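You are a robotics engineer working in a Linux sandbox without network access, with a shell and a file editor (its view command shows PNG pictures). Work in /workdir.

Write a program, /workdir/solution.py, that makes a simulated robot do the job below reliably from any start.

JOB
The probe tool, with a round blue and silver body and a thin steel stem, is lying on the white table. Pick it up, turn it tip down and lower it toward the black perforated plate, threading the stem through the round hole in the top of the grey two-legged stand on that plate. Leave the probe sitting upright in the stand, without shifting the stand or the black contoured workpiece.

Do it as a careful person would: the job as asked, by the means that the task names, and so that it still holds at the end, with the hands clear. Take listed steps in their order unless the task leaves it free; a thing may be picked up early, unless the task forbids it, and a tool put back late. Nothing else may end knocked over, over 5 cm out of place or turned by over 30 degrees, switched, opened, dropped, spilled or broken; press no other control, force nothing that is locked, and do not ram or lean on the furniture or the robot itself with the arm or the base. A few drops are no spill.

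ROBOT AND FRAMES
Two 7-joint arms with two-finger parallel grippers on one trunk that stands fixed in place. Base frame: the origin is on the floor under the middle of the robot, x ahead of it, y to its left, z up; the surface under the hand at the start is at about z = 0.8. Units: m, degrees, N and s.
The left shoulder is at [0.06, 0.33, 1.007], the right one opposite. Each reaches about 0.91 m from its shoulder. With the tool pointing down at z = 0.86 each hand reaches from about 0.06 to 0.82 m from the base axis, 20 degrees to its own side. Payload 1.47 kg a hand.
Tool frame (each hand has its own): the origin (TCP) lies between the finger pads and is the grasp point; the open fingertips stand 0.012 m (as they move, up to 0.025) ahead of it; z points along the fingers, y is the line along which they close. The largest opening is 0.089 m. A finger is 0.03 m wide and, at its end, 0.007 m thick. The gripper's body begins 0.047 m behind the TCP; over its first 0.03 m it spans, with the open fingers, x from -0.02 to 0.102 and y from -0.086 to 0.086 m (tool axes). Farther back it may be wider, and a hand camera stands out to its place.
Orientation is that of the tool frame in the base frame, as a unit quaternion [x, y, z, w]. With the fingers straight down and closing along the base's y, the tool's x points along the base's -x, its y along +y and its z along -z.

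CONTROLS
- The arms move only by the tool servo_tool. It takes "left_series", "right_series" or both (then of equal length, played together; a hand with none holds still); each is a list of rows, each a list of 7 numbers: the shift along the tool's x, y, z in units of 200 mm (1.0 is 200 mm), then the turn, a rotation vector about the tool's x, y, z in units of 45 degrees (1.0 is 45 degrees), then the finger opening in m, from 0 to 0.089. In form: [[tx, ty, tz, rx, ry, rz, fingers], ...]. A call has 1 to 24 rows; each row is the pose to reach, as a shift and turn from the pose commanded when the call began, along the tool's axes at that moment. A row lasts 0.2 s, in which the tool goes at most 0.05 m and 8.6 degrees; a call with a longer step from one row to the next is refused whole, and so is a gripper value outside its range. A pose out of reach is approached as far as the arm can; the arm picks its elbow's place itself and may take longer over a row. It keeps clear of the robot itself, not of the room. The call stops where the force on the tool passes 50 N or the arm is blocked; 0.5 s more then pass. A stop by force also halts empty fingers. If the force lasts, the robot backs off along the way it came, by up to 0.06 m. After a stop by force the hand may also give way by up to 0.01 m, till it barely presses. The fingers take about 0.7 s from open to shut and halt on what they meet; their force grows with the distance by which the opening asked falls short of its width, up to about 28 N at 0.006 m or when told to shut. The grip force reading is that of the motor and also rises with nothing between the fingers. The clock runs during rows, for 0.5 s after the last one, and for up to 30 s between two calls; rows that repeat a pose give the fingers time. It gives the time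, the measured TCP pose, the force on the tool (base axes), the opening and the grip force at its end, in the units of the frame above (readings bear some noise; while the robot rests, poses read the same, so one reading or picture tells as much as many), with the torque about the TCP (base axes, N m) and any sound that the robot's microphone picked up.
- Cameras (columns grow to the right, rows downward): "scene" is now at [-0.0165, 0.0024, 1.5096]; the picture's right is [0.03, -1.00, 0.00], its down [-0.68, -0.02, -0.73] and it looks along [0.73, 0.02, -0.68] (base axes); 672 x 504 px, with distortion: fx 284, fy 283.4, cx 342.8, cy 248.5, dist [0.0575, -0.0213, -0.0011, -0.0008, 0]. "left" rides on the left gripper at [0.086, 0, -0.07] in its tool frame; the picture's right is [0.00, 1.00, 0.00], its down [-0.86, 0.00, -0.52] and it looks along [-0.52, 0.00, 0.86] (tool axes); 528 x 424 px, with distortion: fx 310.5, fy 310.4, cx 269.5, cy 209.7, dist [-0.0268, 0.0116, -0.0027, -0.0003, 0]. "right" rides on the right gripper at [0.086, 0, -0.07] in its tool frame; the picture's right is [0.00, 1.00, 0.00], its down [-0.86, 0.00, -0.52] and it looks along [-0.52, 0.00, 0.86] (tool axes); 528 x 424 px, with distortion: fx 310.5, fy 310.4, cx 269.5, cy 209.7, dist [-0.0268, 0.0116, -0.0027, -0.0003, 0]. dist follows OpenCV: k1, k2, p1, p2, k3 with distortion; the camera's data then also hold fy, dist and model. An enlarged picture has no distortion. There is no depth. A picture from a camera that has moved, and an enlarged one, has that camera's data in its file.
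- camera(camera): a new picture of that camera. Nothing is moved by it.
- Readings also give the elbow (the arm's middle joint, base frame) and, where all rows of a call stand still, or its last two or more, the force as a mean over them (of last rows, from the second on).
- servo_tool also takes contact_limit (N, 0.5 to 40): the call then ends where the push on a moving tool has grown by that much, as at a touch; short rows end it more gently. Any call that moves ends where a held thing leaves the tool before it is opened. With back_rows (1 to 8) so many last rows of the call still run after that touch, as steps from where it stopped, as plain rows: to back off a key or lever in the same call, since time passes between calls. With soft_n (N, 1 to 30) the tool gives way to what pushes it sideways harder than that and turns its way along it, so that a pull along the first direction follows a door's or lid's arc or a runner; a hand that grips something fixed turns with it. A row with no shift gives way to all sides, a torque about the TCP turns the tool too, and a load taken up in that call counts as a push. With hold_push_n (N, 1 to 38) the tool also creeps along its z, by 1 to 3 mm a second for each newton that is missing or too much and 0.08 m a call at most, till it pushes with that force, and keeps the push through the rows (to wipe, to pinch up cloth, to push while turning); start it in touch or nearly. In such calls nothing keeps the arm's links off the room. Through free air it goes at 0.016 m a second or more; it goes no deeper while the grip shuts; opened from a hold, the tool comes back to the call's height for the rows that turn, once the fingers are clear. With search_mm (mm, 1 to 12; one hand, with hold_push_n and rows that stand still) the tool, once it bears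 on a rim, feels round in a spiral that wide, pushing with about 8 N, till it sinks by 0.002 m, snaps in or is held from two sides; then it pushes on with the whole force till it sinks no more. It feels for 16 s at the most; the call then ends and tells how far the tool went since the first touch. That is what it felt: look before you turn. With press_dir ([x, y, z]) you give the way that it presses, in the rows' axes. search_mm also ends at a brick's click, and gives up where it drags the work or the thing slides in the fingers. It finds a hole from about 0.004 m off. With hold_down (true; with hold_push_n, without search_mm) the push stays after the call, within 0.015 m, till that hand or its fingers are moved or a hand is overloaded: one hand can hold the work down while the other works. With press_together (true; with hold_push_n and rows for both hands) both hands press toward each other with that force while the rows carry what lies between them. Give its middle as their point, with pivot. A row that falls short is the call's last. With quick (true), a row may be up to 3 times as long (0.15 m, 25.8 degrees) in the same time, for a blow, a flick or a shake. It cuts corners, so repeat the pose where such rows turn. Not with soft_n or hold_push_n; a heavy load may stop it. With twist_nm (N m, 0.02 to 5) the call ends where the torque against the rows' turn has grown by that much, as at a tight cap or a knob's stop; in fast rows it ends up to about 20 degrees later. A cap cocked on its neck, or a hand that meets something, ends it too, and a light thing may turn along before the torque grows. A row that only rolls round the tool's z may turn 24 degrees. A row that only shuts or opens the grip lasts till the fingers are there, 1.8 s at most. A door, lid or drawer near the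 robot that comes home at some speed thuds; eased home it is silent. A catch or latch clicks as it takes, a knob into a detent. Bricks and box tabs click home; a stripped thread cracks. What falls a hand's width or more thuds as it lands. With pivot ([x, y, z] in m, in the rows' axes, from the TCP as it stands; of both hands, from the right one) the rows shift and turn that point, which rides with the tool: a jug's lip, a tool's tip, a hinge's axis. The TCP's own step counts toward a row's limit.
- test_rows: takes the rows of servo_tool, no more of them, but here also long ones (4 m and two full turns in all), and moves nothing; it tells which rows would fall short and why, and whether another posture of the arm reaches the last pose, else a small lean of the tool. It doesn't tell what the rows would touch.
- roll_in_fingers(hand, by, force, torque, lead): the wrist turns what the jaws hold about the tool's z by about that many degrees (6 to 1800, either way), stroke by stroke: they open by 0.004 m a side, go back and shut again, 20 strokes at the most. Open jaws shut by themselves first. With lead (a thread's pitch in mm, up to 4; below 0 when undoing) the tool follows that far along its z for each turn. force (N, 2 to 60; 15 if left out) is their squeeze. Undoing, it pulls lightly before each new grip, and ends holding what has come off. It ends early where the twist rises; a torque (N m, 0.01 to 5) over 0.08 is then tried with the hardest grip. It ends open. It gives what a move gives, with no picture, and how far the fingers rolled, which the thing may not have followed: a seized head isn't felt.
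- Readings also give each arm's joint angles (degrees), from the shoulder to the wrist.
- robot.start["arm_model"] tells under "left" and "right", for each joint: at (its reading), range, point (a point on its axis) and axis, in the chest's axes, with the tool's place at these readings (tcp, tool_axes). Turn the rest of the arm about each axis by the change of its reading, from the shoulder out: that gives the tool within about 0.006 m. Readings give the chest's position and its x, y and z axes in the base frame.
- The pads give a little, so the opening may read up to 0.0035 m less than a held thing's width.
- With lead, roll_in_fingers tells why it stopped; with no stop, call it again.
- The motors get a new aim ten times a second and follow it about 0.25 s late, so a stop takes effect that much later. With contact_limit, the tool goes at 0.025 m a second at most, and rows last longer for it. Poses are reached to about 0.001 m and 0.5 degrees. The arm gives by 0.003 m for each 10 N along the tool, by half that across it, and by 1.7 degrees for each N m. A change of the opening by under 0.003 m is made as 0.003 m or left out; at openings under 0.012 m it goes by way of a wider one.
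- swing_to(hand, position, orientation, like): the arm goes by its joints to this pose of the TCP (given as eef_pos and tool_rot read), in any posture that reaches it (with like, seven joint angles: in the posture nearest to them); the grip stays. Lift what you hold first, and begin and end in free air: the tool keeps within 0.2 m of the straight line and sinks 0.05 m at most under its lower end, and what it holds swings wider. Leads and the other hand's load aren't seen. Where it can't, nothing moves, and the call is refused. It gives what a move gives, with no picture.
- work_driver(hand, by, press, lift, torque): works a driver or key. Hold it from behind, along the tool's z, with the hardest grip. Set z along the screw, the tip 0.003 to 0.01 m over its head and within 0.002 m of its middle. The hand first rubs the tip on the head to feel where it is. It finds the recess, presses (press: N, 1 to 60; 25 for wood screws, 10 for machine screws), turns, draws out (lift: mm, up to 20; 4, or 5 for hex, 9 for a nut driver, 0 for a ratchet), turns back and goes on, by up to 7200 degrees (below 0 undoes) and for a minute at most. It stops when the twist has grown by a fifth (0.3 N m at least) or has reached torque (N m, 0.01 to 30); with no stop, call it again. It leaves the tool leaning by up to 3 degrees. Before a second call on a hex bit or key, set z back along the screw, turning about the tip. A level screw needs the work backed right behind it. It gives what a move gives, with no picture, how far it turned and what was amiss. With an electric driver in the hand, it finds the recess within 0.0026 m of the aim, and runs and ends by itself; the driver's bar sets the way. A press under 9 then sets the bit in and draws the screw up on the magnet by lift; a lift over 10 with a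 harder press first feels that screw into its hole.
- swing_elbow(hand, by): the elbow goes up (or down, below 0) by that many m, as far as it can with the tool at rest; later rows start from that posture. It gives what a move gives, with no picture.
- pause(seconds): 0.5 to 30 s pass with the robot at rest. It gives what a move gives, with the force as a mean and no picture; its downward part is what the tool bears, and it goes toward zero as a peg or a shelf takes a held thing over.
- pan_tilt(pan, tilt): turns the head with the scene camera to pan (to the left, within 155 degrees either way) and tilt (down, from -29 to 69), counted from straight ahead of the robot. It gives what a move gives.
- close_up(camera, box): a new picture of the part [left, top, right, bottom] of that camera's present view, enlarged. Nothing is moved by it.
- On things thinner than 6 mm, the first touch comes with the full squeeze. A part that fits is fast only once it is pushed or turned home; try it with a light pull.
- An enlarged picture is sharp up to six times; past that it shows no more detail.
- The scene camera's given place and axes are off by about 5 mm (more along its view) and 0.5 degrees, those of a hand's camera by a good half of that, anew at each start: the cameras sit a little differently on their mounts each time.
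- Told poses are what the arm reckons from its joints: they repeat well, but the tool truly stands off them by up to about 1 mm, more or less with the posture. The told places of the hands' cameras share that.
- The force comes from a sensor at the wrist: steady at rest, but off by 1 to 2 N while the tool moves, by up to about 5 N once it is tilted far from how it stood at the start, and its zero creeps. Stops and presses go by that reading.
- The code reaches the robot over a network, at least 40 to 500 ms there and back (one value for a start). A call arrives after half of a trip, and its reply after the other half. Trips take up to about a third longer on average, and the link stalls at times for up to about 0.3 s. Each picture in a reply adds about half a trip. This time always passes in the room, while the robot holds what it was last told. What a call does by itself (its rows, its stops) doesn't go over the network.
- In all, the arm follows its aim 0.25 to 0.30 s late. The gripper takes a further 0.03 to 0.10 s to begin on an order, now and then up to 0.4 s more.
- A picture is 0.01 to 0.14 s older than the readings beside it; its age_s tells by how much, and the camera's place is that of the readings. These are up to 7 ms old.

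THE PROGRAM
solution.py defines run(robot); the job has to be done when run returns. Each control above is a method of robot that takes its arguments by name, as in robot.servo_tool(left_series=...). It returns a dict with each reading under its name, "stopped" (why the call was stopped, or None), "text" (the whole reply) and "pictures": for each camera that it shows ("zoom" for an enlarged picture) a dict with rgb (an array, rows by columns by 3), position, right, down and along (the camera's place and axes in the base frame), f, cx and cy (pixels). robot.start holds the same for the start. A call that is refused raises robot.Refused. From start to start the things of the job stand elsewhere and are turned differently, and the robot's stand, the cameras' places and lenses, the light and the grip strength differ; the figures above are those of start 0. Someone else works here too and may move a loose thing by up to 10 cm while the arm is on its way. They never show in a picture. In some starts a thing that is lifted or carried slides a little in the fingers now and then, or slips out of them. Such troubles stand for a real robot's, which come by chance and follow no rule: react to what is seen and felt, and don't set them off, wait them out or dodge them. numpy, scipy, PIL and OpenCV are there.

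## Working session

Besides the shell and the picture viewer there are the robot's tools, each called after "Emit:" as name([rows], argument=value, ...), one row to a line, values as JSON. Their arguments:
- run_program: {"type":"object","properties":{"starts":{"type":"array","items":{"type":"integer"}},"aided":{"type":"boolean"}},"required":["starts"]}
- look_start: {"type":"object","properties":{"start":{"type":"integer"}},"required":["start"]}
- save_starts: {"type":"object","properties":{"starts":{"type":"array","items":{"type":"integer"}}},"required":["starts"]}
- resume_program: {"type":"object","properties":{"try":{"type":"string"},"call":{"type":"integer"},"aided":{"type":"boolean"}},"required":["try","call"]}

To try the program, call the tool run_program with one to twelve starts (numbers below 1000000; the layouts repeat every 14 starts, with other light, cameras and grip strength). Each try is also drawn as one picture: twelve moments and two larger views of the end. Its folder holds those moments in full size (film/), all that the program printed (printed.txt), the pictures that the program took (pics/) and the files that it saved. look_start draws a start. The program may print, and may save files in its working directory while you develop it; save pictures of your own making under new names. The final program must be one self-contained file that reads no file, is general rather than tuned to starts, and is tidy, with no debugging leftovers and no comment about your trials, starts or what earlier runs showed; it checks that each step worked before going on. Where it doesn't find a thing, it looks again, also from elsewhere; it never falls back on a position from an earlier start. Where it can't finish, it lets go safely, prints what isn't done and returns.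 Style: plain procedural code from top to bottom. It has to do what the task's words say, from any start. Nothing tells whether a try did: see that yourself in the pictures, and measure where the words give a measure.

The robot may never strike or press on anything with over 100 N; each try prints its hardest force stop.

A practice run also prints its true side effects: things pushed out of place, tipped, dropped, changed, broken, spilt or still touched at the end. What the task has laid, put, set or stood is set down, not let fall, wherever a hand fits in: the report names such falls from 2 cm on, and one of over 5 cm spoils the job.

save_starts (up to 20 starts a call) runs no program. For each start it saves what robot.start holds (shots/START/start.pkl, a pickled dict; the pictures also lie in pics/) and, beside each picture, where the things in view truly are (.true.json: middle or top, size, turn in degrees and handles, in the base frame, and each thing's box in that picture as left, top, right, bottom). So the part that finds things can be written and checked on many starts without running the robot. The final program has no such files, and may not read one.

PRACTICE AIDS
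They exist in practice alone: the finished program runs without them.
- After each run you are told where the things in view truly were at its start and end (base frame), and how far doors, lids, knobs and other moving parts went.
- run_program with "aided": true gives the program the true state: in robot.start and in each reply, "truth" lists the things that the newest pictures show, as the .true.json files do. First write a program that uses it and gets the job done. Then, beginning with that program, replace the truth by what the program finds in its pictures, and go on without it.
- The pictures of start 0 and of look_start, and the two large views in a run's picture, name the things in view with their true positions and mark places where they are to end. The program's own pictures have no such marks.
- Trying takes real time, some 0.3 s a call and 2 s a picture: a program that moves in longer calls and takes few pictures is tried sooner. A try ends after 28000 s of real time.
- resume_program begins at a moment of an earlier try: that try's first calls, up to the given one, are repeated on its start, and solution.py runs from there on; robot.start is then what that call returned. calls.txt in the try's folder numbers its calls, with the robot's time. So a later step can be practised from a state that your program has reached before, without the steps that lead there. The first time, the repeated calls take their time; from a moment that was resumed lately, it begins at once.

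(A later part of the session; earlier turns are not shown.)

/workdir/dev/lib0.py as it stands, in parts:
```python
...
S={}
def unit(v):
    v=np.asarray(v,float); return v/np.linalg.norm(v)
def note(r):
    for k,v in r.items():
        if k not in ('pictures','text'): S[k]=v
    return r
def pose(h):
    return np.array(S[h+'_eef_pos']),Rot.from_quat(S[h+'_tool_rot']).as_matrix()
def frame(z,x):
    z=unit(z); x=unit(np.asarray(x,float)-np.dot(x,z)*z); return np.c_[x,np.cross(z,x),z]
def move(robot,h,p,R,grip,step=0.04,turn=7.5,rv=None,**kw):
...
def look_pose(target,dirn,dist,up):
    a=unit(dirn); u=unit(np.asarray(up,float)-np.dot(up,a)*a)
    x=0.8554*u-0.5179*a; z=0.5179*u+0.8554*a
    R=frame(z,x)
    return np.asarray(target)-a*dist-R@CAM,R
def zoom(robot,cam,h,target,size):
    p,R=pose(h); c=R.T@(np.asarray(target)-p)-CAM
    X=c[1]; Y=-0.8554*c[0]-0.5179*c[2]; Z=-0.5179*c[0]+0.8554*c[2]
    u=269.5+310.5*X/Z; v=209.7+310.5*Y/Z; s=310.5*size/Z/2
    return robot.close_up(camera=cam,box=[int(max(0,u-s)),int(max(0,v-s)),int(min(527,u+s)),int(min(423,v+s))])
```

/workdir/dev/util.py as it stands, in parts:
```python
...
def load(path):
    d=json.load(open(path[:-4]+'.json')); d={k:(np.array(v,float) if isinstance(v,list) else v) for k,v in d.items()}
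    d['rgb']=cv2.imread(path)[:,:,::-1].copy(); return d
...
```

View /workdir/pics/a.png

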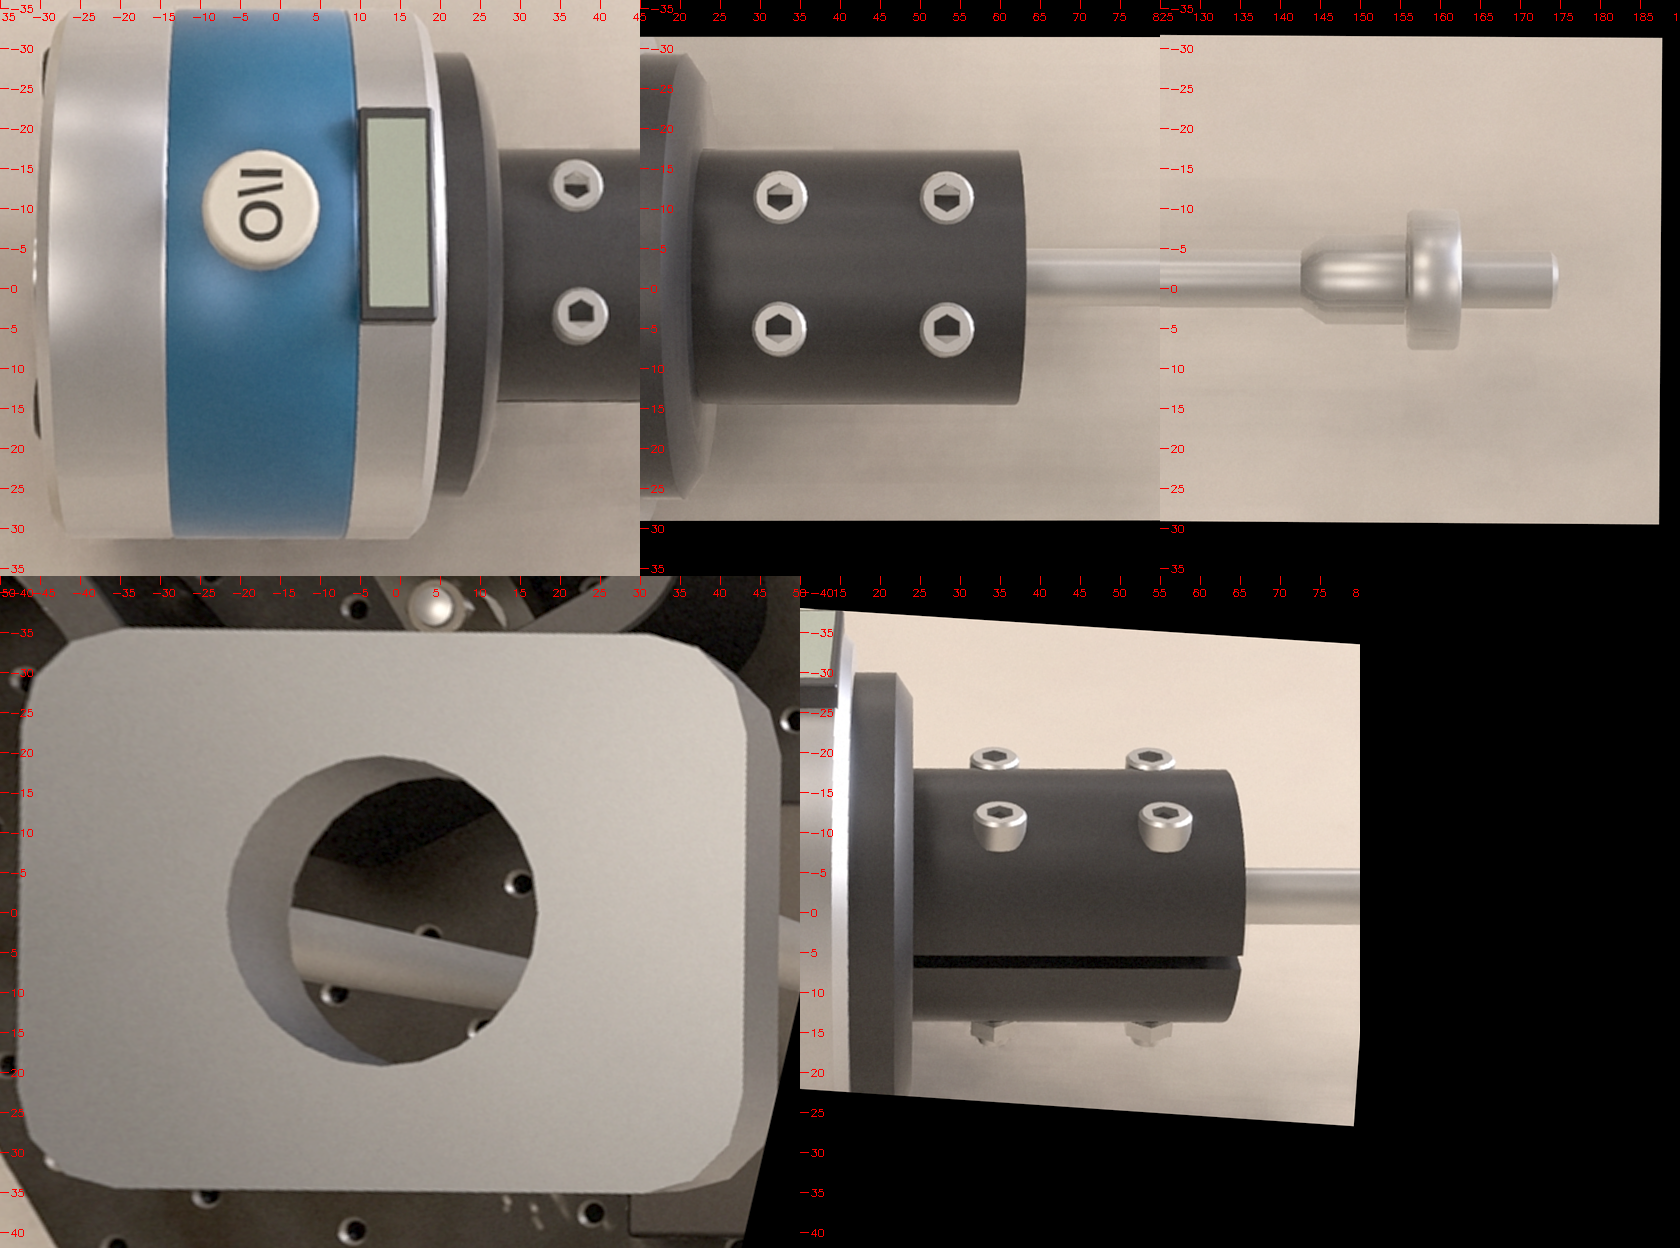

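```bash
cd /workdir && cat dev/lib0.py > solution.py; cat >> solution.py << 'EOF'
DATA=[]
def L(*a): print(*a,file=open('log.txt','a'))
def tr():
    return {t['name']:t for t in S['truth']}
def keep(tag,r):
    note(r)
    for k,p in r['pictures'].items(): DATA.append((tag,p,dict(S)))
    pickle.dump(DATA,open('data.pkl','wb'))
def inhand(tag):
    T=tr(); p,R=pose('left')
    if 'probe tool' in T and 'probe roller' in T:
        c=np.array(T['probe tool']['centre']); a=unit(np.array(T['probe roller']['centre'])-c)
        L('  #',tag,S['time'],'inhand',(R.T@(c-0.074*a-p)*1000).round(1),'tilt',np.degrees(R.T@a)[1:].round(1),'at',c,'stand',T.get('probe stand',{}).get('centre'),S['left_gripper_width'])
        return c-0.074*a,a
    L('   ',tag,'no truth',list(T))
def view(robot,s,which):
    az=np.arctan2(s[1]+0.33,s[0]-0.06)+np.radians({'A':38,'B':-2}[which]); el=np.radians(24)
    pp,RR=look_pose(s,[np.cos(az)*np.cos(el),np.sin(az)*np.cos(el),-np.sin(el)],{'A':0.34,'B':0.38}[which],[0,0,1]); move(robot,'right',pp,RR,0.089)
    L('   elbow',S['right_elbow'],S['left_elbow'])
def scene_zoom(robot,pic,t,size):
    c=(np.asarray(t)-pic['position'])@np.array([pic['right'],pic['down'],pic['along']]).T
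    u=pic['cx']+pic['f']*c[0]/c[2]; v=pic['cy']+pic['f']*c[1]/c[2]; s=pic['f']*size/c[2]/2
    return robot.close_up(camera='scene',box=[int(u-s*1.33),int(v-s),int(u+s*1.33),int(v+s)])
def run(robot):
    note(robot.start)
    p,R=pose('right'); move(robot,'right',[0.40,-0.38,1.22],R,0.089)
    p,R=pose('left'); move(robot,'left',[0.35,0.42,1.25],R,0.089)
    note(robot.pan_tilt(pan=0,tilt=45))
    r=robot.camera(camera='scene'); keep('scene',r); sc=r['pictures']['scene']
    keep('scene_stand',scene_zoom(robot,sc,[0.85,0.1,0.92],0.5))
    keep('scene_probe',scene_zoom(robot,sc,[0.42,0.0,0.83],0.5))
    T=tr()
    c=np.array(T['probe tool']['centre']); s=np.array(T['probe stand']['centre']); s[2]=0.98
    view(robot,s,'A')
    keep('stand_A',zoom(robot,'right','right',s-[0,0,0.04],0.26))
    Rg=frame([0,0,-1],[1,0,0])
    g=c+[0.074,0,0]
    move(robot,'left',g+[-0.0,0,0.2],Rg,0.089,rv=np.array([0,0,-np.pi]))
    keep('above',robot.camera(camera='left'))
    for h in (0.08,0.08,0.0):
        g,a=inhand('pre')
        Rg=frame([0,0,-1],-a)
        move(robot,'left',g+[0,0,h],Rg,0.089)
    inhand('at')
    move(robot,'left',g,Rg,0.0); inhand('shut')
    move(robot,'left',g+[0,0,0.1],Rg,0.0); inhand('lift')
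    s=np.array(tr()['probe stand']['centre']); s[2]=0.98
    yaw=np.arctan2(s[1]-0.33,s[0]-0.06)-np.radians(12)
    Rp=frame([np.cos(yaw),np.sin(yaw),0],[0,0,1])
    move(robot,'left',s-0.25*Rp[:,2]+[0,0,0.15],Rp,0.0); inhand('turned')
    if S['left_gripper_width']<0.05:
        note(robot.pause(seconds=3)); inhand('lost'); keep('lost',robot.camera(camera='scene')); return
    move(robot,'left',s-0.1*Rp[:,2]+[0,0,0.18],Rp,0.0); b,a=inhand('staged')
    keep('staged_A',zoom(robot,'right','right',s-0.05*Rp[:,2]+[0,0,0.04],0.34))
    for tag,hgt in (('over',0.188),('low',0.085)):
        if S['left_gripper_width']<0.05:
            note(robot.pause(seconds=3)); inhand('lost'); keep('lost',robot.camera(camera='scene')); return
        s=np.array(tr()['probe stand']['centre']); s[2]=0.98
        p,R=pose('left'); off=R.T@(b-p)
        Rp=Rot.align_vectors([[0,0,-1]],[a])[0].as_matrix()@R
        move(robot,'left',s+[0,0,hgt]-Rp@off,Rp,0.0,**({'contact_limit':4} if tag=='low' else {})); b,a=inhand(tag)
        keep(tag+'_A',zoom(robot,'right','right',s+[0,0,hgt/2-0.075],0.28 if tag=='over' else 0.22))
    view(robot,s,'B')
    keep('low_B',zoom(robot,'right','right',s+[0,0,-0.03],0.22)); b,a=inhand('low')
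    p,R=pose('left'); off=R.T@(b-p)
    move(robot,'left',s+[0,0,0.018]-Rp@off,Rp,0.0,step=0.003,contact_limit=7); b,a=inhand('seated')
    keep('seated_B',zoom(robot,'right','right',s+[0,0,-0.03],0.22))
    if b[2]>1.01: return
    p,R=pose('left')
    move(robot,'left',p,R,0.089); inhand('open')
    move(robot,'left',p-0.12*R[:,2]+[0,0,0.01],R,0.089)
    keep('done_B',zoom(robot,'right','right',s+[0,0,-0.03],0.22))
EOF
```

```text
(no output)
```

Emit:
run_program(starts=[20,21,22,23,24,25,26,27,28,29], aided=true)

```text
start 20: the program ran to its end; ended at 47 s after 29 calls; force stops 0; side effects: none; picture: runs/007_start20/film.png
truly, at the start (base frame, m): probe tool middle [0.391, -0.05, 0.832], turned -90.0 degrees; probe stand middle [0.908, 0.09, 0.898], turned -151.0 degrees; black contour workpiece middle [0.87, 0.27, 0.836], turned -89.0 degrees; probe power button middle [0.466, -0.05, 0.865], slid to -0.0 (shut 0.0, open 0.002); probe roller middle [0.305, -0.05, 0.832], turned to -0.0 degrees (shut 0.0, open 360.0)
truly, at the end (base frame, m): probe tool middle [0.908, 0.09, 0.931], turned -118.0 degrees; probe stand middle [0.908, 0.09, 0.898], turned -151.0 degrees; black contour workpiece middle [0.87, 0.27, 0.836], turned -89.0 degrees; probe power button middle [0.88, 0.106, 1.006], slid to -0.0 (shut 0.0, open 0.002); hexagon clamp bolt middle [0.838, 0.212, 0.827], turned -89.0 degrees; probe roller middle [0.909, 0.09, 0.845], turned to 0.2 degrees (shut 0.0, open 360.0); black breadboard middle [0.85, 0.25, 0.808], turned -89.0 degrees; square clamp bolt middle [0.936, 0.314, 0.827], turned -89.0 degrees
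truly, parts that move: probe power button slides from 0 (shut) to 2 (open) mm: -0 at the start, -0 to -0 on the way, -0 at the end; probe roller turns from 0 (shut) to 360 (open) degrees: -0 at the start, -0 to 0.2 on the way, 0.2 at the end

start 21: the program ran to its end; ended at 49 s after 29 calls; force stops 0; side effects: none; picture: runs/007_start21/film.png
truly, at the start (base frame, m): probe tool middle [0.391, -0.05, 0.832], turned -90.0 degrees; probe stand middle [0.892, 0.083, 0.898], turned -62.0 degrees; black contour workpiece middle [0.87, 0.27, 0.836], turned -89.0 degrees; probe power button middle [0.466, -0.05, 0.865], slid to -0.0 (shut 0.0, open 0.002); probe roller middle [0.305, -0.05, 0.832], turned to -0.0 degrees (shut 0.0, open 360.0)
truly, at the end (base frame, m): probe tool middle [0.892, 0.083, 0.931], turned -118.0 degrees; probe stand middle [0.892, 0.083, 0.898], turned -62.0 degrees; black contour workpiece middle [0.87, 0.27, 0.836], turned -89.0 degrees; probe power button middle [0.863, 0.099, 1.006], slid to -0.0 (shut 0.0, open 0.002); hexagon clamp bolt middle [0.838, 0.212, 0.827], turned -89.0 degrees; probe roller middle [0.892, 0.083, 0.845], turned to -0.1 degrees (shut 0.0, open 360.0); black breadboard middle [0.85, 0.25, 0.808], turned -89.0 degrees; square clamp bolt middle [0.936, 0.314, 0.827], turned -89.0 degrees
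truly, parts that move: probe power button slides from 0 (shut) to 2 (open) mm: -0 at the start, -0 to -0 on the way, -0 at the end; probe roller turns from 0 (shut) to 360 (open) degrees: -0 at the start, -0.1 to -0 on the way, -0.1 at the end

start 22: the program ran to its end; ended at 47 s after 29 calls; force stops 0; side effects: none; picture: runs/007_start22/film.png
truly, at the start (base frame, m): probe tool middle [0.392, 0.0, 0.832], turned -90.0 degrees; probe stand middle [0.883, 0.134, 0.898], turned 28.0 degrees; black contour workpiece middle [0.87, 0.32, 0.836], turned -89.0 degrees; probe power button middle [0.466, 0.0, 0.865], slid to -0.0 (shut 0.0, open 0.002); probe roller middle [0.305, 0.0, 0.832], turned to -0.0 degrees (shut 0.0, open 360.0)
truly, at the end (base frame, m): probe tool middle [0.884, 0.135, 0.931], turned -115.0 degrees; probe stand middle [0.883, 0.134, 0.898], turned 28.0 degrees; black contour workpiece middle [0.87, 0.32, 0.836], turned -89.0 degrees; probe power button middle [0.854, 0.148, 1.006], slid to -0.0 (shut 0.0, open 0.002); probe roller middle [0.884, 0.134, 0.845], turned to 0.1 degrees (shut 0.0, open 360.0); hexagon clamp bolt middle [0.838, 0.262, 0.827], turned -89.0 degrees; black breadboard middle [0.85, 0.3, 0.808], turned -89.0 degrees; square clamp bolt middle [0.936, 0.364, 0.827], turned -89.0 degrees
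truly, parts that move: probe power button slides from 0 (shut) to 2 (open) mm: -0 at the start, -0 to -0 on the way, -0 at the end; probe roller turns from 0 (shut) to 360 (open) degrees: -0 at the start, -0 to 0.1 on the way, 0.1 at the end

start 23: the program ran to its end; ended at 49 s after 29 calls; force stops 0; side effects: none; picture: runs/007_start23/film.png
truly, at the start (base frame, m): probe tool middle [0.392, -0.05, 0.832], turned -90.0 degrees; probe stand middle [0.846, 0.074, 0.898], turned 158.0 degrees; black contour workpiece middle [0.87, 0.27, 0.836], turned -89.0 degrees; probe power button middle [0.466, -0.05, 0.865], slid to -0.0 (shut 0.0, open 0.002); probe roller middle [0.305, -0.05, 0.832], turned to -0.0 degrees (shut 0.0, open 360.0)
truly, at the end (base frame, m): probe tool middle [0.845, 0.073, 0.931], turned -121.0 degrees; probe stand middle [0.846, 0.074, 0.898], turned 158.0 degrees; black contour workpiece middle [0.87, 0.27, 0.836], turned -89.0 degrees; probe power button middle [0.817, 0.09, 1.006], slid to -0.0 (shut 0.0, open 0.002); probe roller middle [0.846, 0.073, 0.845], turned to -0.1 degrees (shut 0.0, open 360.0); hexagon clamp bolt middle [0.838, 0.212, 0.827], turned -89.0 degrees; black breadboard middle [0.85, 0.25, 0.808], turned -89.0 degrees; square clamp bolt middle [0.936, 0.314, 0.827], turned -89.0 degrees
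truly, parts that move: probe power button slides from 0 (shut) to 2 (open) mm: -0 at the start, -0 to -0 on the way, -0 at the end; probe roller turns from 0 (shut) to 360 (open) degrees: -0 at the start, -0.1 to -0 on the way, -0.1 at the end

start 24: the program ran to its end; ended at 52 s after 29 calls; force stops 0; side effects: none; picture: runs/007_start24/film.png
truly, at the start (base frame, m): probe tool middle [0.392, -0.05, 0.832], turned -90.0 degrees; probe stand middle [0.882, 0.09, 0.898], turned -42.0 degrees; black contour workpiece middle [0.87, 0.27, 0.836], turned -89.0 degrees; probe power button middle [0.466, -0.05, 0.865], slid to -0.0 (shut 0.0, open 0.002); probe roller middle [0.305, -0.05, 0.832], turned to -0.0 degrees (shut 0.0, open 360.0)
truly, at the end (base frame, m): probe tool middle [0.882, 0.09, 0.931], turned -118.0 degrees; probe stand middle [0.882, 0.09, 0.898], turned -42.0 degrees; black contour workpiece middle [0.87, 0.27, 0.836], turned -89.0 degrees; probe power button middle [0.853, 0.105, 1.006], slid to -0.0 (shut 0.0, open 0.002); hexagon clamp bolt middle [0.838, 0.212, 0.827], turned -89.0 degrees; probe roller middle [0.882, 0.089, 0.845], turned to -0.1 degrees (shut 0.0, open 360.0); black breadboard middle [0.85, 0.25, 0.808], turned -89.0 degrees; square clamp bolt middle [0.936, 0.314, 0.827], turned -89.0 degrees
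truly, parts that move: probe power button slides from 0 (shut) to 2 (open) mm: -0 at the start, -0 to -0 on the way, -0 at the end; probe roller turns from 0 (shut) to 360 (open) degrees: -0 at the start, -0.1 to -0 on the way, -0.1 at the end

start 25: the program ran to its end; ended at 42 s after 26 calls; force stops 0; side effects: probe is still touched; picture: runs/007_start25/film.png
truly, at the start (base frame, m): probe tool middle [0.392, 0.0, 0.832], turned -90.0 degrees; probe stand middle [0.816, 0.138, 0.898], turned -134.0 degrees; black contour workpiece middle [0.87, 0.32, 0.836], turned -89.0 degrees; probe power button middle [0.466, 0.0, 0.865], slid to -0.0 (shut 0.0, open 0.002); probe roller middle [0.305, 0.0, 0.832], turned to -0.0 degrees (shut 0.0, open 360.0)
truly, at the end (base frame, m): probe tool middle [0.816, 0.137, 0.963], turned -117.0 degrees; probe stand middle [0.816, 0.138, 0.898], turned -134.0 degrees; black contour workpiece middle [0.87, 0.32, 0.836], turned -89.0 degrees; probe power button middle [0.788, 0.151, 1.038], slid to -0.0 (shut 0.0, open 0.002); probe roller middle [0.817, 0.137, 0.876], turned to 0.4 degrees (shut 0.0, open 360.0); hexagon clamp bolt middle [0.838, 0.262, 0.827], turned -89.0 degrees; black breadboard middle [0.85, 0.3, 0.808], turned -89.0 degrees; square clamp bolt middle [0.936, 0.364, 0.827], turned -89.0 degrees
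truly, parts that move: probe power button slides from 0 (shut) to 2 (open) mm: -0 at the start, -0 to -0 on the way, -0 at the end; probe roller turns from 0 (shut) to 360 (open) degrees: -0 at the start, -0 to 0.4 on the way, 0.4 at the end

start 26: the program ran to its end; ended at 40 s after 26 calls; force stops 0; side effects: probe is still touched; picture: runs/007_start26/film.png
truly, at the start (base frame, m): probe tool middle [0.391, -0.05, 0.832], turned -90.0 degrees; probe stand middle [0.912, 0.083, 0.898], turned -174.0 degrees; black contour workpiece middle [0.87, 0.27, 0.836], turned -89.0 degrees; probe power button middle [0.466, -0.05, 0.865], slid to -0.0 (shut 0.0, open 0.002)
truly, at the end (base frame, m): probe tool middle [0.914, 0.081, 0.962], turned -118.0 degrees; probe stand middle [0.912, 0.083, 0.898], turned -174.0 degrees; black contour workpiece middle [0.87, 0.27, 0.836], turned -89.0 degrees; probe power button middle [0.883, 0.098, 1.036], slid to -0.0 (shut 0.0, open 0.002); probe roller middle [0.916, 0.08, 0.875], turned to -0.2 degrees (shut 0.0, open 360.0); hexagon clamp bolt middle [0.838, 0.212, 0.827], turned -89.0 degrees; black breadboard middle [0.85, 0.25, 0.808], turned -89.0 degrees; square clamp bolt middle [0.936, 0.314, 0.827], turned -89.0 degrees
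truly, parts that move: probe power button slides from 0 (shut) to 2 (open) mm: -0 at the start, -0 to -0 on the way, -0 at the end; probe roller turns from 0 (shut) to 360 (open) degrees: -0 at the start, -0.2 to -0 on the way, -0.2 at the end

start 27: the program ran to its end; ended at 54 s after 29 calls; force stops 0; side effects: none; picture: runs/007_start27/film.png
truly, at the start (base frame, m): probe tool middle [0.391, -0.05, 0.832], turned -90.0 degrees; probe stand middle [0.904, 0.091, 0.898], turned -167.0 degrees; black contour workpiece middle [0.87, 0.27, 0.836], turned -89.0 degrees; probe power button middle [0.466, -0.05, 0.865], slid to -0.0 (shut 0.0, open 0.002); probe roller middle [0.305, -0.05, 0.832], turned to -0.0 degrees (shut 0.0, open 360.0)
truly, at the end (base frame, m): probe tool middle [0.904, 0.091, 0.931], turned -117.0 degrees; probe stand middle [0.904, 0.091, 0.898], turned -167.0 degrees; black contour workpiece middle [0.87, 0.27, 0.836], turned -89.0 degrees; probe power button middle [0.875, 0.106, 1.006], slid to -0.0 (shut 0.0, open 0.002); hexagon clamp bolt middle [0.838, 0.212, 0.827], turned -89.0 degrees; probe roller middle [0.904, 0.091, 0.845], turned to -0.1 degrees (shut 0.0, open 360.0); black breadboard middle [0.85, 0.25, 0.808], turned -89.0 degrees
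truly, parts that move: probe power button slides from 0 (shut) to 2 (open) mm: -0 at the start, -0 to -0 on the way, -0 at the end; probe roller turns from 0 (shut) to 360 (open) degrees: -0 at the start, -0.1 to -0 on the way, -0.1 at the end

start 28: the program ran to its end; ended at 56 s after 29 calls; force stops 0; side effects: none; picture: runs/007_start28/film.png
truly, at the start (base frame, m): probe tool middle [0.391, -0.1, 0.832], turned -90.0 degrees; probe stand middle [0.813, 0.042, 0.898], turned -148.0 degrees; black contour workpiece middle [0.87, 0.22, 0.836], turned -89.0 degrees; probe power button middle [0.466, -0.1, 0.865], slid to -0.0 (shut 0.0, open 0.002); probe roller middle [0.305, -0.1, 0.832], turned to -0.0 degrees (shut 0.0, open 360.0)
truly, at the end (base frame, m): probe tool middle [0.813, 0.042, 0.931], turned -123.0 degrees; probe stand middle [0.813, 0.042, 0.898], turned -148.0 degrees; black contour workpiece middle [0.87, 0.22, 0.836], turned -89.0 degrees; probe power button middle [0.785, 0.06, 1.006], slid to -0.0 (shut 0.0, open 0.002); probe roller middle [0.813, 0.042, 0.845], turned to -0.7 degrees (shut 0.0, open 360.0); hexagon clamp bolt middle [0.838, 0.162, 0.827], turned -89.0 degrees; black breadboard middle [0.85, 0.2, 0.808], turned -89.0 degrees
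truly, parts that move: probe power button slides from 0 (shut) to 2 (open) mm: -0 at the start, -0 to -0 on the way, -0 at the end; probe roller turns from 0 (shut) to 360 (open) degrees: -0 at the start, -0.7 to -0 on the way, -0.7 at the end

start 29: the program ran to its end; ended at 51 s after 29 calls; force stops 0; side effects: none; picture: runs/007_start29/film.png
truly, at the start (base frame, m): probe tool middle [0.392, 0.0, 0.832], turned -90.0 degrees; probe stand middle [0.878, 0.148, 0.898], turned 24.0 degrees; black contour workpiece middle [0.87, 0.32, 0.836], turned -89.0 degrees; probe power button middle [0.466, 0.0, 0.865], slid to -0.0 (shut 0.0, open 0.002); probe roller middle [0.305, 0.0, 0.832], turned to -0.0 degrees (shut 0.0, open 360.0)
truly, at the end (base frame, m): probe tool middle [0.879, 0.148, 0.931], turned -115.0 degrees; probe stand middle [0.878, 0.148, 0.898], turned 24.0 degrees; black contour workpiece middle [0.87, 0.32, 0.836], turned -89.0 degrees; probe power button middle [0.849, 0.162, 1.006], slid to -0.0 (shut 0.0, open 0.002); hexagon clamp bolt middle [0.838, 0.262, 0.827], turned -89.0 degrees; probe roller middle [0.879, 0.148, 0.845], turned to 0.2 degrees (shut 0.0, open 360.0); black breadboard middle [0.85, 0.3, 0.808], turned -89.0 degrees; square clamp bolt middle [0.936, 0.364, 0.827], turned -89.0 degrees
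truly, parts that move: probe power button slides from 0 (shut) to 2 (open) mm: -0 at the start, -0 to -0 on the way, -0 at the end; probe roller turns from 0 (shut) to 360 (open) degrees: -0 at the start, -0 to 0.2 on the way, 0.2 at the end
```

```bash
cd /workdir; for d in runs/007_*; do echo $d $(grep -E '# (shut|lift|turned|staged|over|low|seated)' $d/log.txt | sed -E 's/.*inhand (\[[^]]*\]) tilt (\[[^]]*\]).*/\1\2/; s/ +/ /g' | tr '\n' '|'); done; cut -c1-210 runs/007_start26/log.txt | grep -v '#' | tail -14
cat > dev/dm.py << 'EOF'
import sys,pickle,cv2,numpy as np
out=sys.argv[1]; cols=int(sys.argv[2]); W=int(sys.argv[3]); tags=sys.argv[4].split(',')
ims=[]
for d in sys.argv[5:]:
    for tag,p,S in pickle.load(open(d+'/data.pkl','rb')):
        if tag in tags or tags==['all']:
            i=cv2.resize(p['rgb'][:,:,::-1],(W,int(W*0.8)),interpolation=cv2.INTER_AREA); cv2.putText(i,d.split('_')[-1]+' '+tag,(3,12),0,0.42,(0,255,255),1); ims.append(i)
H=ims[0].shape[0]
M=np.zeros(((len(ims)+cols-1)//cols*H,cols*W,3),np.uint8)
for k,i in enumerate(ims): M[k//cols*H:k//cols*H+H,k%cols*W:k%cols*W+W]=i
cv2.imwrite(out,M)
EOF
python3 dev/dm.py pics/a.png 4 400 all runs/007_start24
```

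```text
runs/007_start20 [ 0.7 0.3 -0.1][ 0. -0.1]|[-0.2 0.3 0.1][0. 0.]|[-0.4 -0.6 -1.3][0.6 0.4]|[ 0.1 -0. -0.8][ 0. -0.]|[ 0.2 -0.3 0.1][0. 0.]|[ 0.1 -1.2 -0.8][0.5 0.2]|[-0.2 0.1 -0. ][ 0. -0.]|[ 0.4 0.9 -1.2][-0.3 0.5]|
runs/007_start21 [ 1.5 0.3 -0.3][0.2 0.3]|[ 1.6 -0.7 -0.9][0.3 0.7]|[ 0.2 -0.4 0.9][0.3 1.6]|[-0.4 0.2 1.1][0.1 1.4]|[-0.7 0.6 0.9][-0. 1.5]|[ 0. -0.9 0.7][0.5 1.8]|[-0.8 0.8 1.3][-0. 1.5]|[-0.1 0.8 1.1][0.1 1.4]|
runs/007_start22 [-0.7 -0.4 0.4][-0.1 -0.1]|[-1. -0.8 0.6][-0.2 -0.1]|[-1.7 -1.6 -0.7][0.5 0.3]|[-2. -1.3 -1.1][0.2 0.5]|[-1.7 -0.5 0.1][-0. 0.2]|[-1.4 -1.7 -0.6][0.4 0.3]|[-1.5 0.1 -1.4][-0.5 0.6]|[-1.3 -1.1 -0.3][ 0. -0.]|
runs/007_start23 [ 0.4 0.5 -0.7][-0.3 0.2]|[-0.1 -0.7 -1. ][0.4 0.4]|[ 0.1 -0.7 -1.2][0. 0.2]|[-0.5 -0.3 -1. ][0.1 0.2]|[-0.6 0.4 -1.3][-0.3 0.6]|[-0.6 -0.5 -2.5][0.3 0.6]|[-0.4 -0.5 -1.7][0.3 0.6]|[-5.2 -0.6 -1.7][0.5 0.7]|
runs/007_start24 [ 0.3 -0.3 0.7][0.1 0.1]|[-0.4 0. 0.7][0.1 0.1]|[-3.4 0.2 0.7][-0.3 0.6]|[-3.8 -0.9 0.1][0.3 0.9]|[-3.1 0.3 -0.4][-0.2 1.3]|[-3.6 -0.8 0.9][0.2 0.4]|[-3. -0.5 0.8][0.3 0.5]|[-3.3 -1.5 0.8][0.8 0.5]|
runs/007_start25 [-1.2 -1.1 -0.4][0.2 0.3]|[-1. -1.5 -1.1][0.3 0.7]|[-1.1 0.4 0.1][0. 0.]|[-0.7 0.5 -0.5][-0.2 0.2]|[-0.7 -0.6 -0.9][0.4 0.5]|[-1.1 1. -0.1][-0.4 0.1]|[-1.4 -0.3 -1.2][0.1 0.4]|[-0.4 0.2 -1.5][-0.2 0.7]|
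runs/007_start26 [-0.4 -0.8 0.6][ 0.2 -0.2]|[-0.6 0.6 2.3][-0.3 2.1]|[-3.8 -0.5 4.6][0.4 2.6]|[-3.9 0.2 4. ][-0.1 3. ]|[-3.2 -0.6 3.6][0.3 2.9]|[-10. -0.1 4.6][0.2 4.4]|[-10.6 0.9 4.9][-0.3 4.1]|[-10.2 0.2 5.6][0. 3.8]|
runs/007_start27 [0.1 0.5 0.1][-0.1 -0.3]|[ 0.7 0.3 -0.4][-0.1 -0.1]|[0.6 0. 0. ][-0.1 -0. ]|[ 0.4 -0.4 0.7][ 0.3 -0.5]|[ 0.6 -0.8 -0.1][-0. 0.2]|[ 0.3 -0.6 -0.4][0. 0.]|[ 0.4 -0.2 -0.3][0. 0.]|[ 0.9 -0.7 0.3][ 0. -0.2]|
runs/007_start28 [0.7 0.2 0.4][-0.2 0. ]|[ 1.2 -0.2 0.5][-0.3 0.2]|[ 1.9 -1.2 0.1][0.4 0.6]|[1.7 1. 1.1][-0.6 0.2]|[ 1.1 0.4 -0.9][-0.2 0.9]|[ 1.9 0.6 -0.4][-0.4 0.7]|[1.2 0.4 1.2][0.1 0.2]|[ 1.7 -0. -0.7][0.1 0.9]|
runs/007_start29 [-1. 0.5 -0.1][-0. -0.2]|[-0.8 0.3 -0.1][-0. -0.1]|[-0.3 -0.3 0. ][ 0.1 -0.1]|[-0.1 0.5 0.2][-0. 0.1]|[-0.2 0.7 -0.6][0. 0.]|[-0.2 1.2 -1.4][-0.3 0.6]|[ 0.5 0.2 -0.1][0. 0.]|[-0.6 0.3 0.7][ 0. -0.1]|
   elbow [0.3112, -0.2869, 1.1611] [0.015, 0.472, 1.2652]
left t 15.4 err [ 1.3 -0.4 -0.3] [-0.34  0.11  0.  ] q [45.6, 15.5, -3.1, 86.7, 1.1, 77.7, 42.4] F [0.1, -0.8, 0.1] M [0.11, 0.02, -0.01] w 0.0888 0.1 None
left t 16.7 err [0.2 0.6 0.6] [ 0.11  0.11 -0.11] q [48.2, 19.2, -5.8, 101.4, 2.1, 59.6, 41.6] F [-0.2, -0.2, -0.1] M [0.02, -0.02, -0.01] w 0.0888 0.0 None
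left t 17.5 err [-0.9 -0.2 -1. ] [ 0.11  0.   -0.11] q [48.3, 19.2, -5.7, 101.7, 2.1, 59.4, 41.7] F [-0.1, -0.2, -0.1] M [0.02, -0.02, -0.01] w 0.0888 0.1 None
left t 18.6 err [0.8 0.3 0.8] [-0.11 -0.11  0.46] q [47.7, 25.2, -5.1, 106.7, 2.9, 48.1, 41.6] F [-0.1, 0.1, -0.1] M [-0.01, 0.0, 0.0] w 0.0888 0.1 None
left t 19.9 err [0.4 0.2 0.6] [ 0.23 -0.23 -0.23] q [47.7, 25.3, -5.0, 106.5, 2.5, 48.3, 41.3] F [-0.3, 0.7, 2.3] M [0.0, 0.05, 0.01] w 0.0633 24.1 None
left t 21.3 err [-0.4  0.7 -1.1] [ 0.23  0.11 -0.34] q [47.4, 18.1, -4.9, 99.8, 1.6, 62.4, 41.8] F [0.1, 0.0, -4.2] M [0.0, -0.03, -0.01] w 0.0633 23.5 None
left t 25.1 err [-0.5065  1.2885 -1.3   ] [-0.47  0.12  0.17] q [-15.2, 19.4, 15.4, 121.0, -36.5, -53.3, 18.7] F [0.1, 0.3, -4.0] M [0.04, 0.05, -0.06] w 0.0633 24.2 None
left t 26.6 err [ 0.2574  1.5954 -0.2   ] [-0.    0.    0.33] q [-7.5, 41.4, 20.4, 81.3, -38.4, -32.1, 19.6] F [-0.1, 0.3, -3.8] M [0.03, 0.04, -0.02] w 0.0633 24.2 None
left t 28.4 err [-1.0232 -0.9884  0.2962] [ 0.27 -0.22 -0.17] q [-2.5, 73.2, 63.7, 34.2, -53.8, 2.9, -5.5] F [0.3, -0.3, -4.3] M [0.01, 0.01, -0.01] w 0.0633 23.8 None
left t 33.2 err [-0.1 -0.4 -0.2] [0. 0. 0.] q [-4.0, 79.1, 54.2, 38.4, -60.7, -9.2, 5.9] F [0.0, 0.0, -3.8] M [0.03, 0.06, 0.0] w 0.0633 23.2 None
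right t 37.4 err [-0.2851 -0.6198  1.3988] [0.09 0.17 0.18] q [-21.1, 106.5, 106.6, 116.7, -6.5, -66.6, -110.6] F [-1.0, -2.5, -0.6] M [0.03, -0.04, 0.22] w 0.0888 0.0 None
   elbow [0.344, -0.3862, 0.9382] [0.3559, 0.308, 1.0319]
left t 40.3 err [-0.7284 -1.4103 37.5801] [-0.43 -0.39  0.  ] q [-3.6, 80.8, 52.2, 38.1, -60.2, -12.0, 6.4] F [0.3, -0.2, -1.8] M [0.01, -0.03, 0.01] w 0.0633 23.1 stopped in row 12 (left hand): the force on th
```

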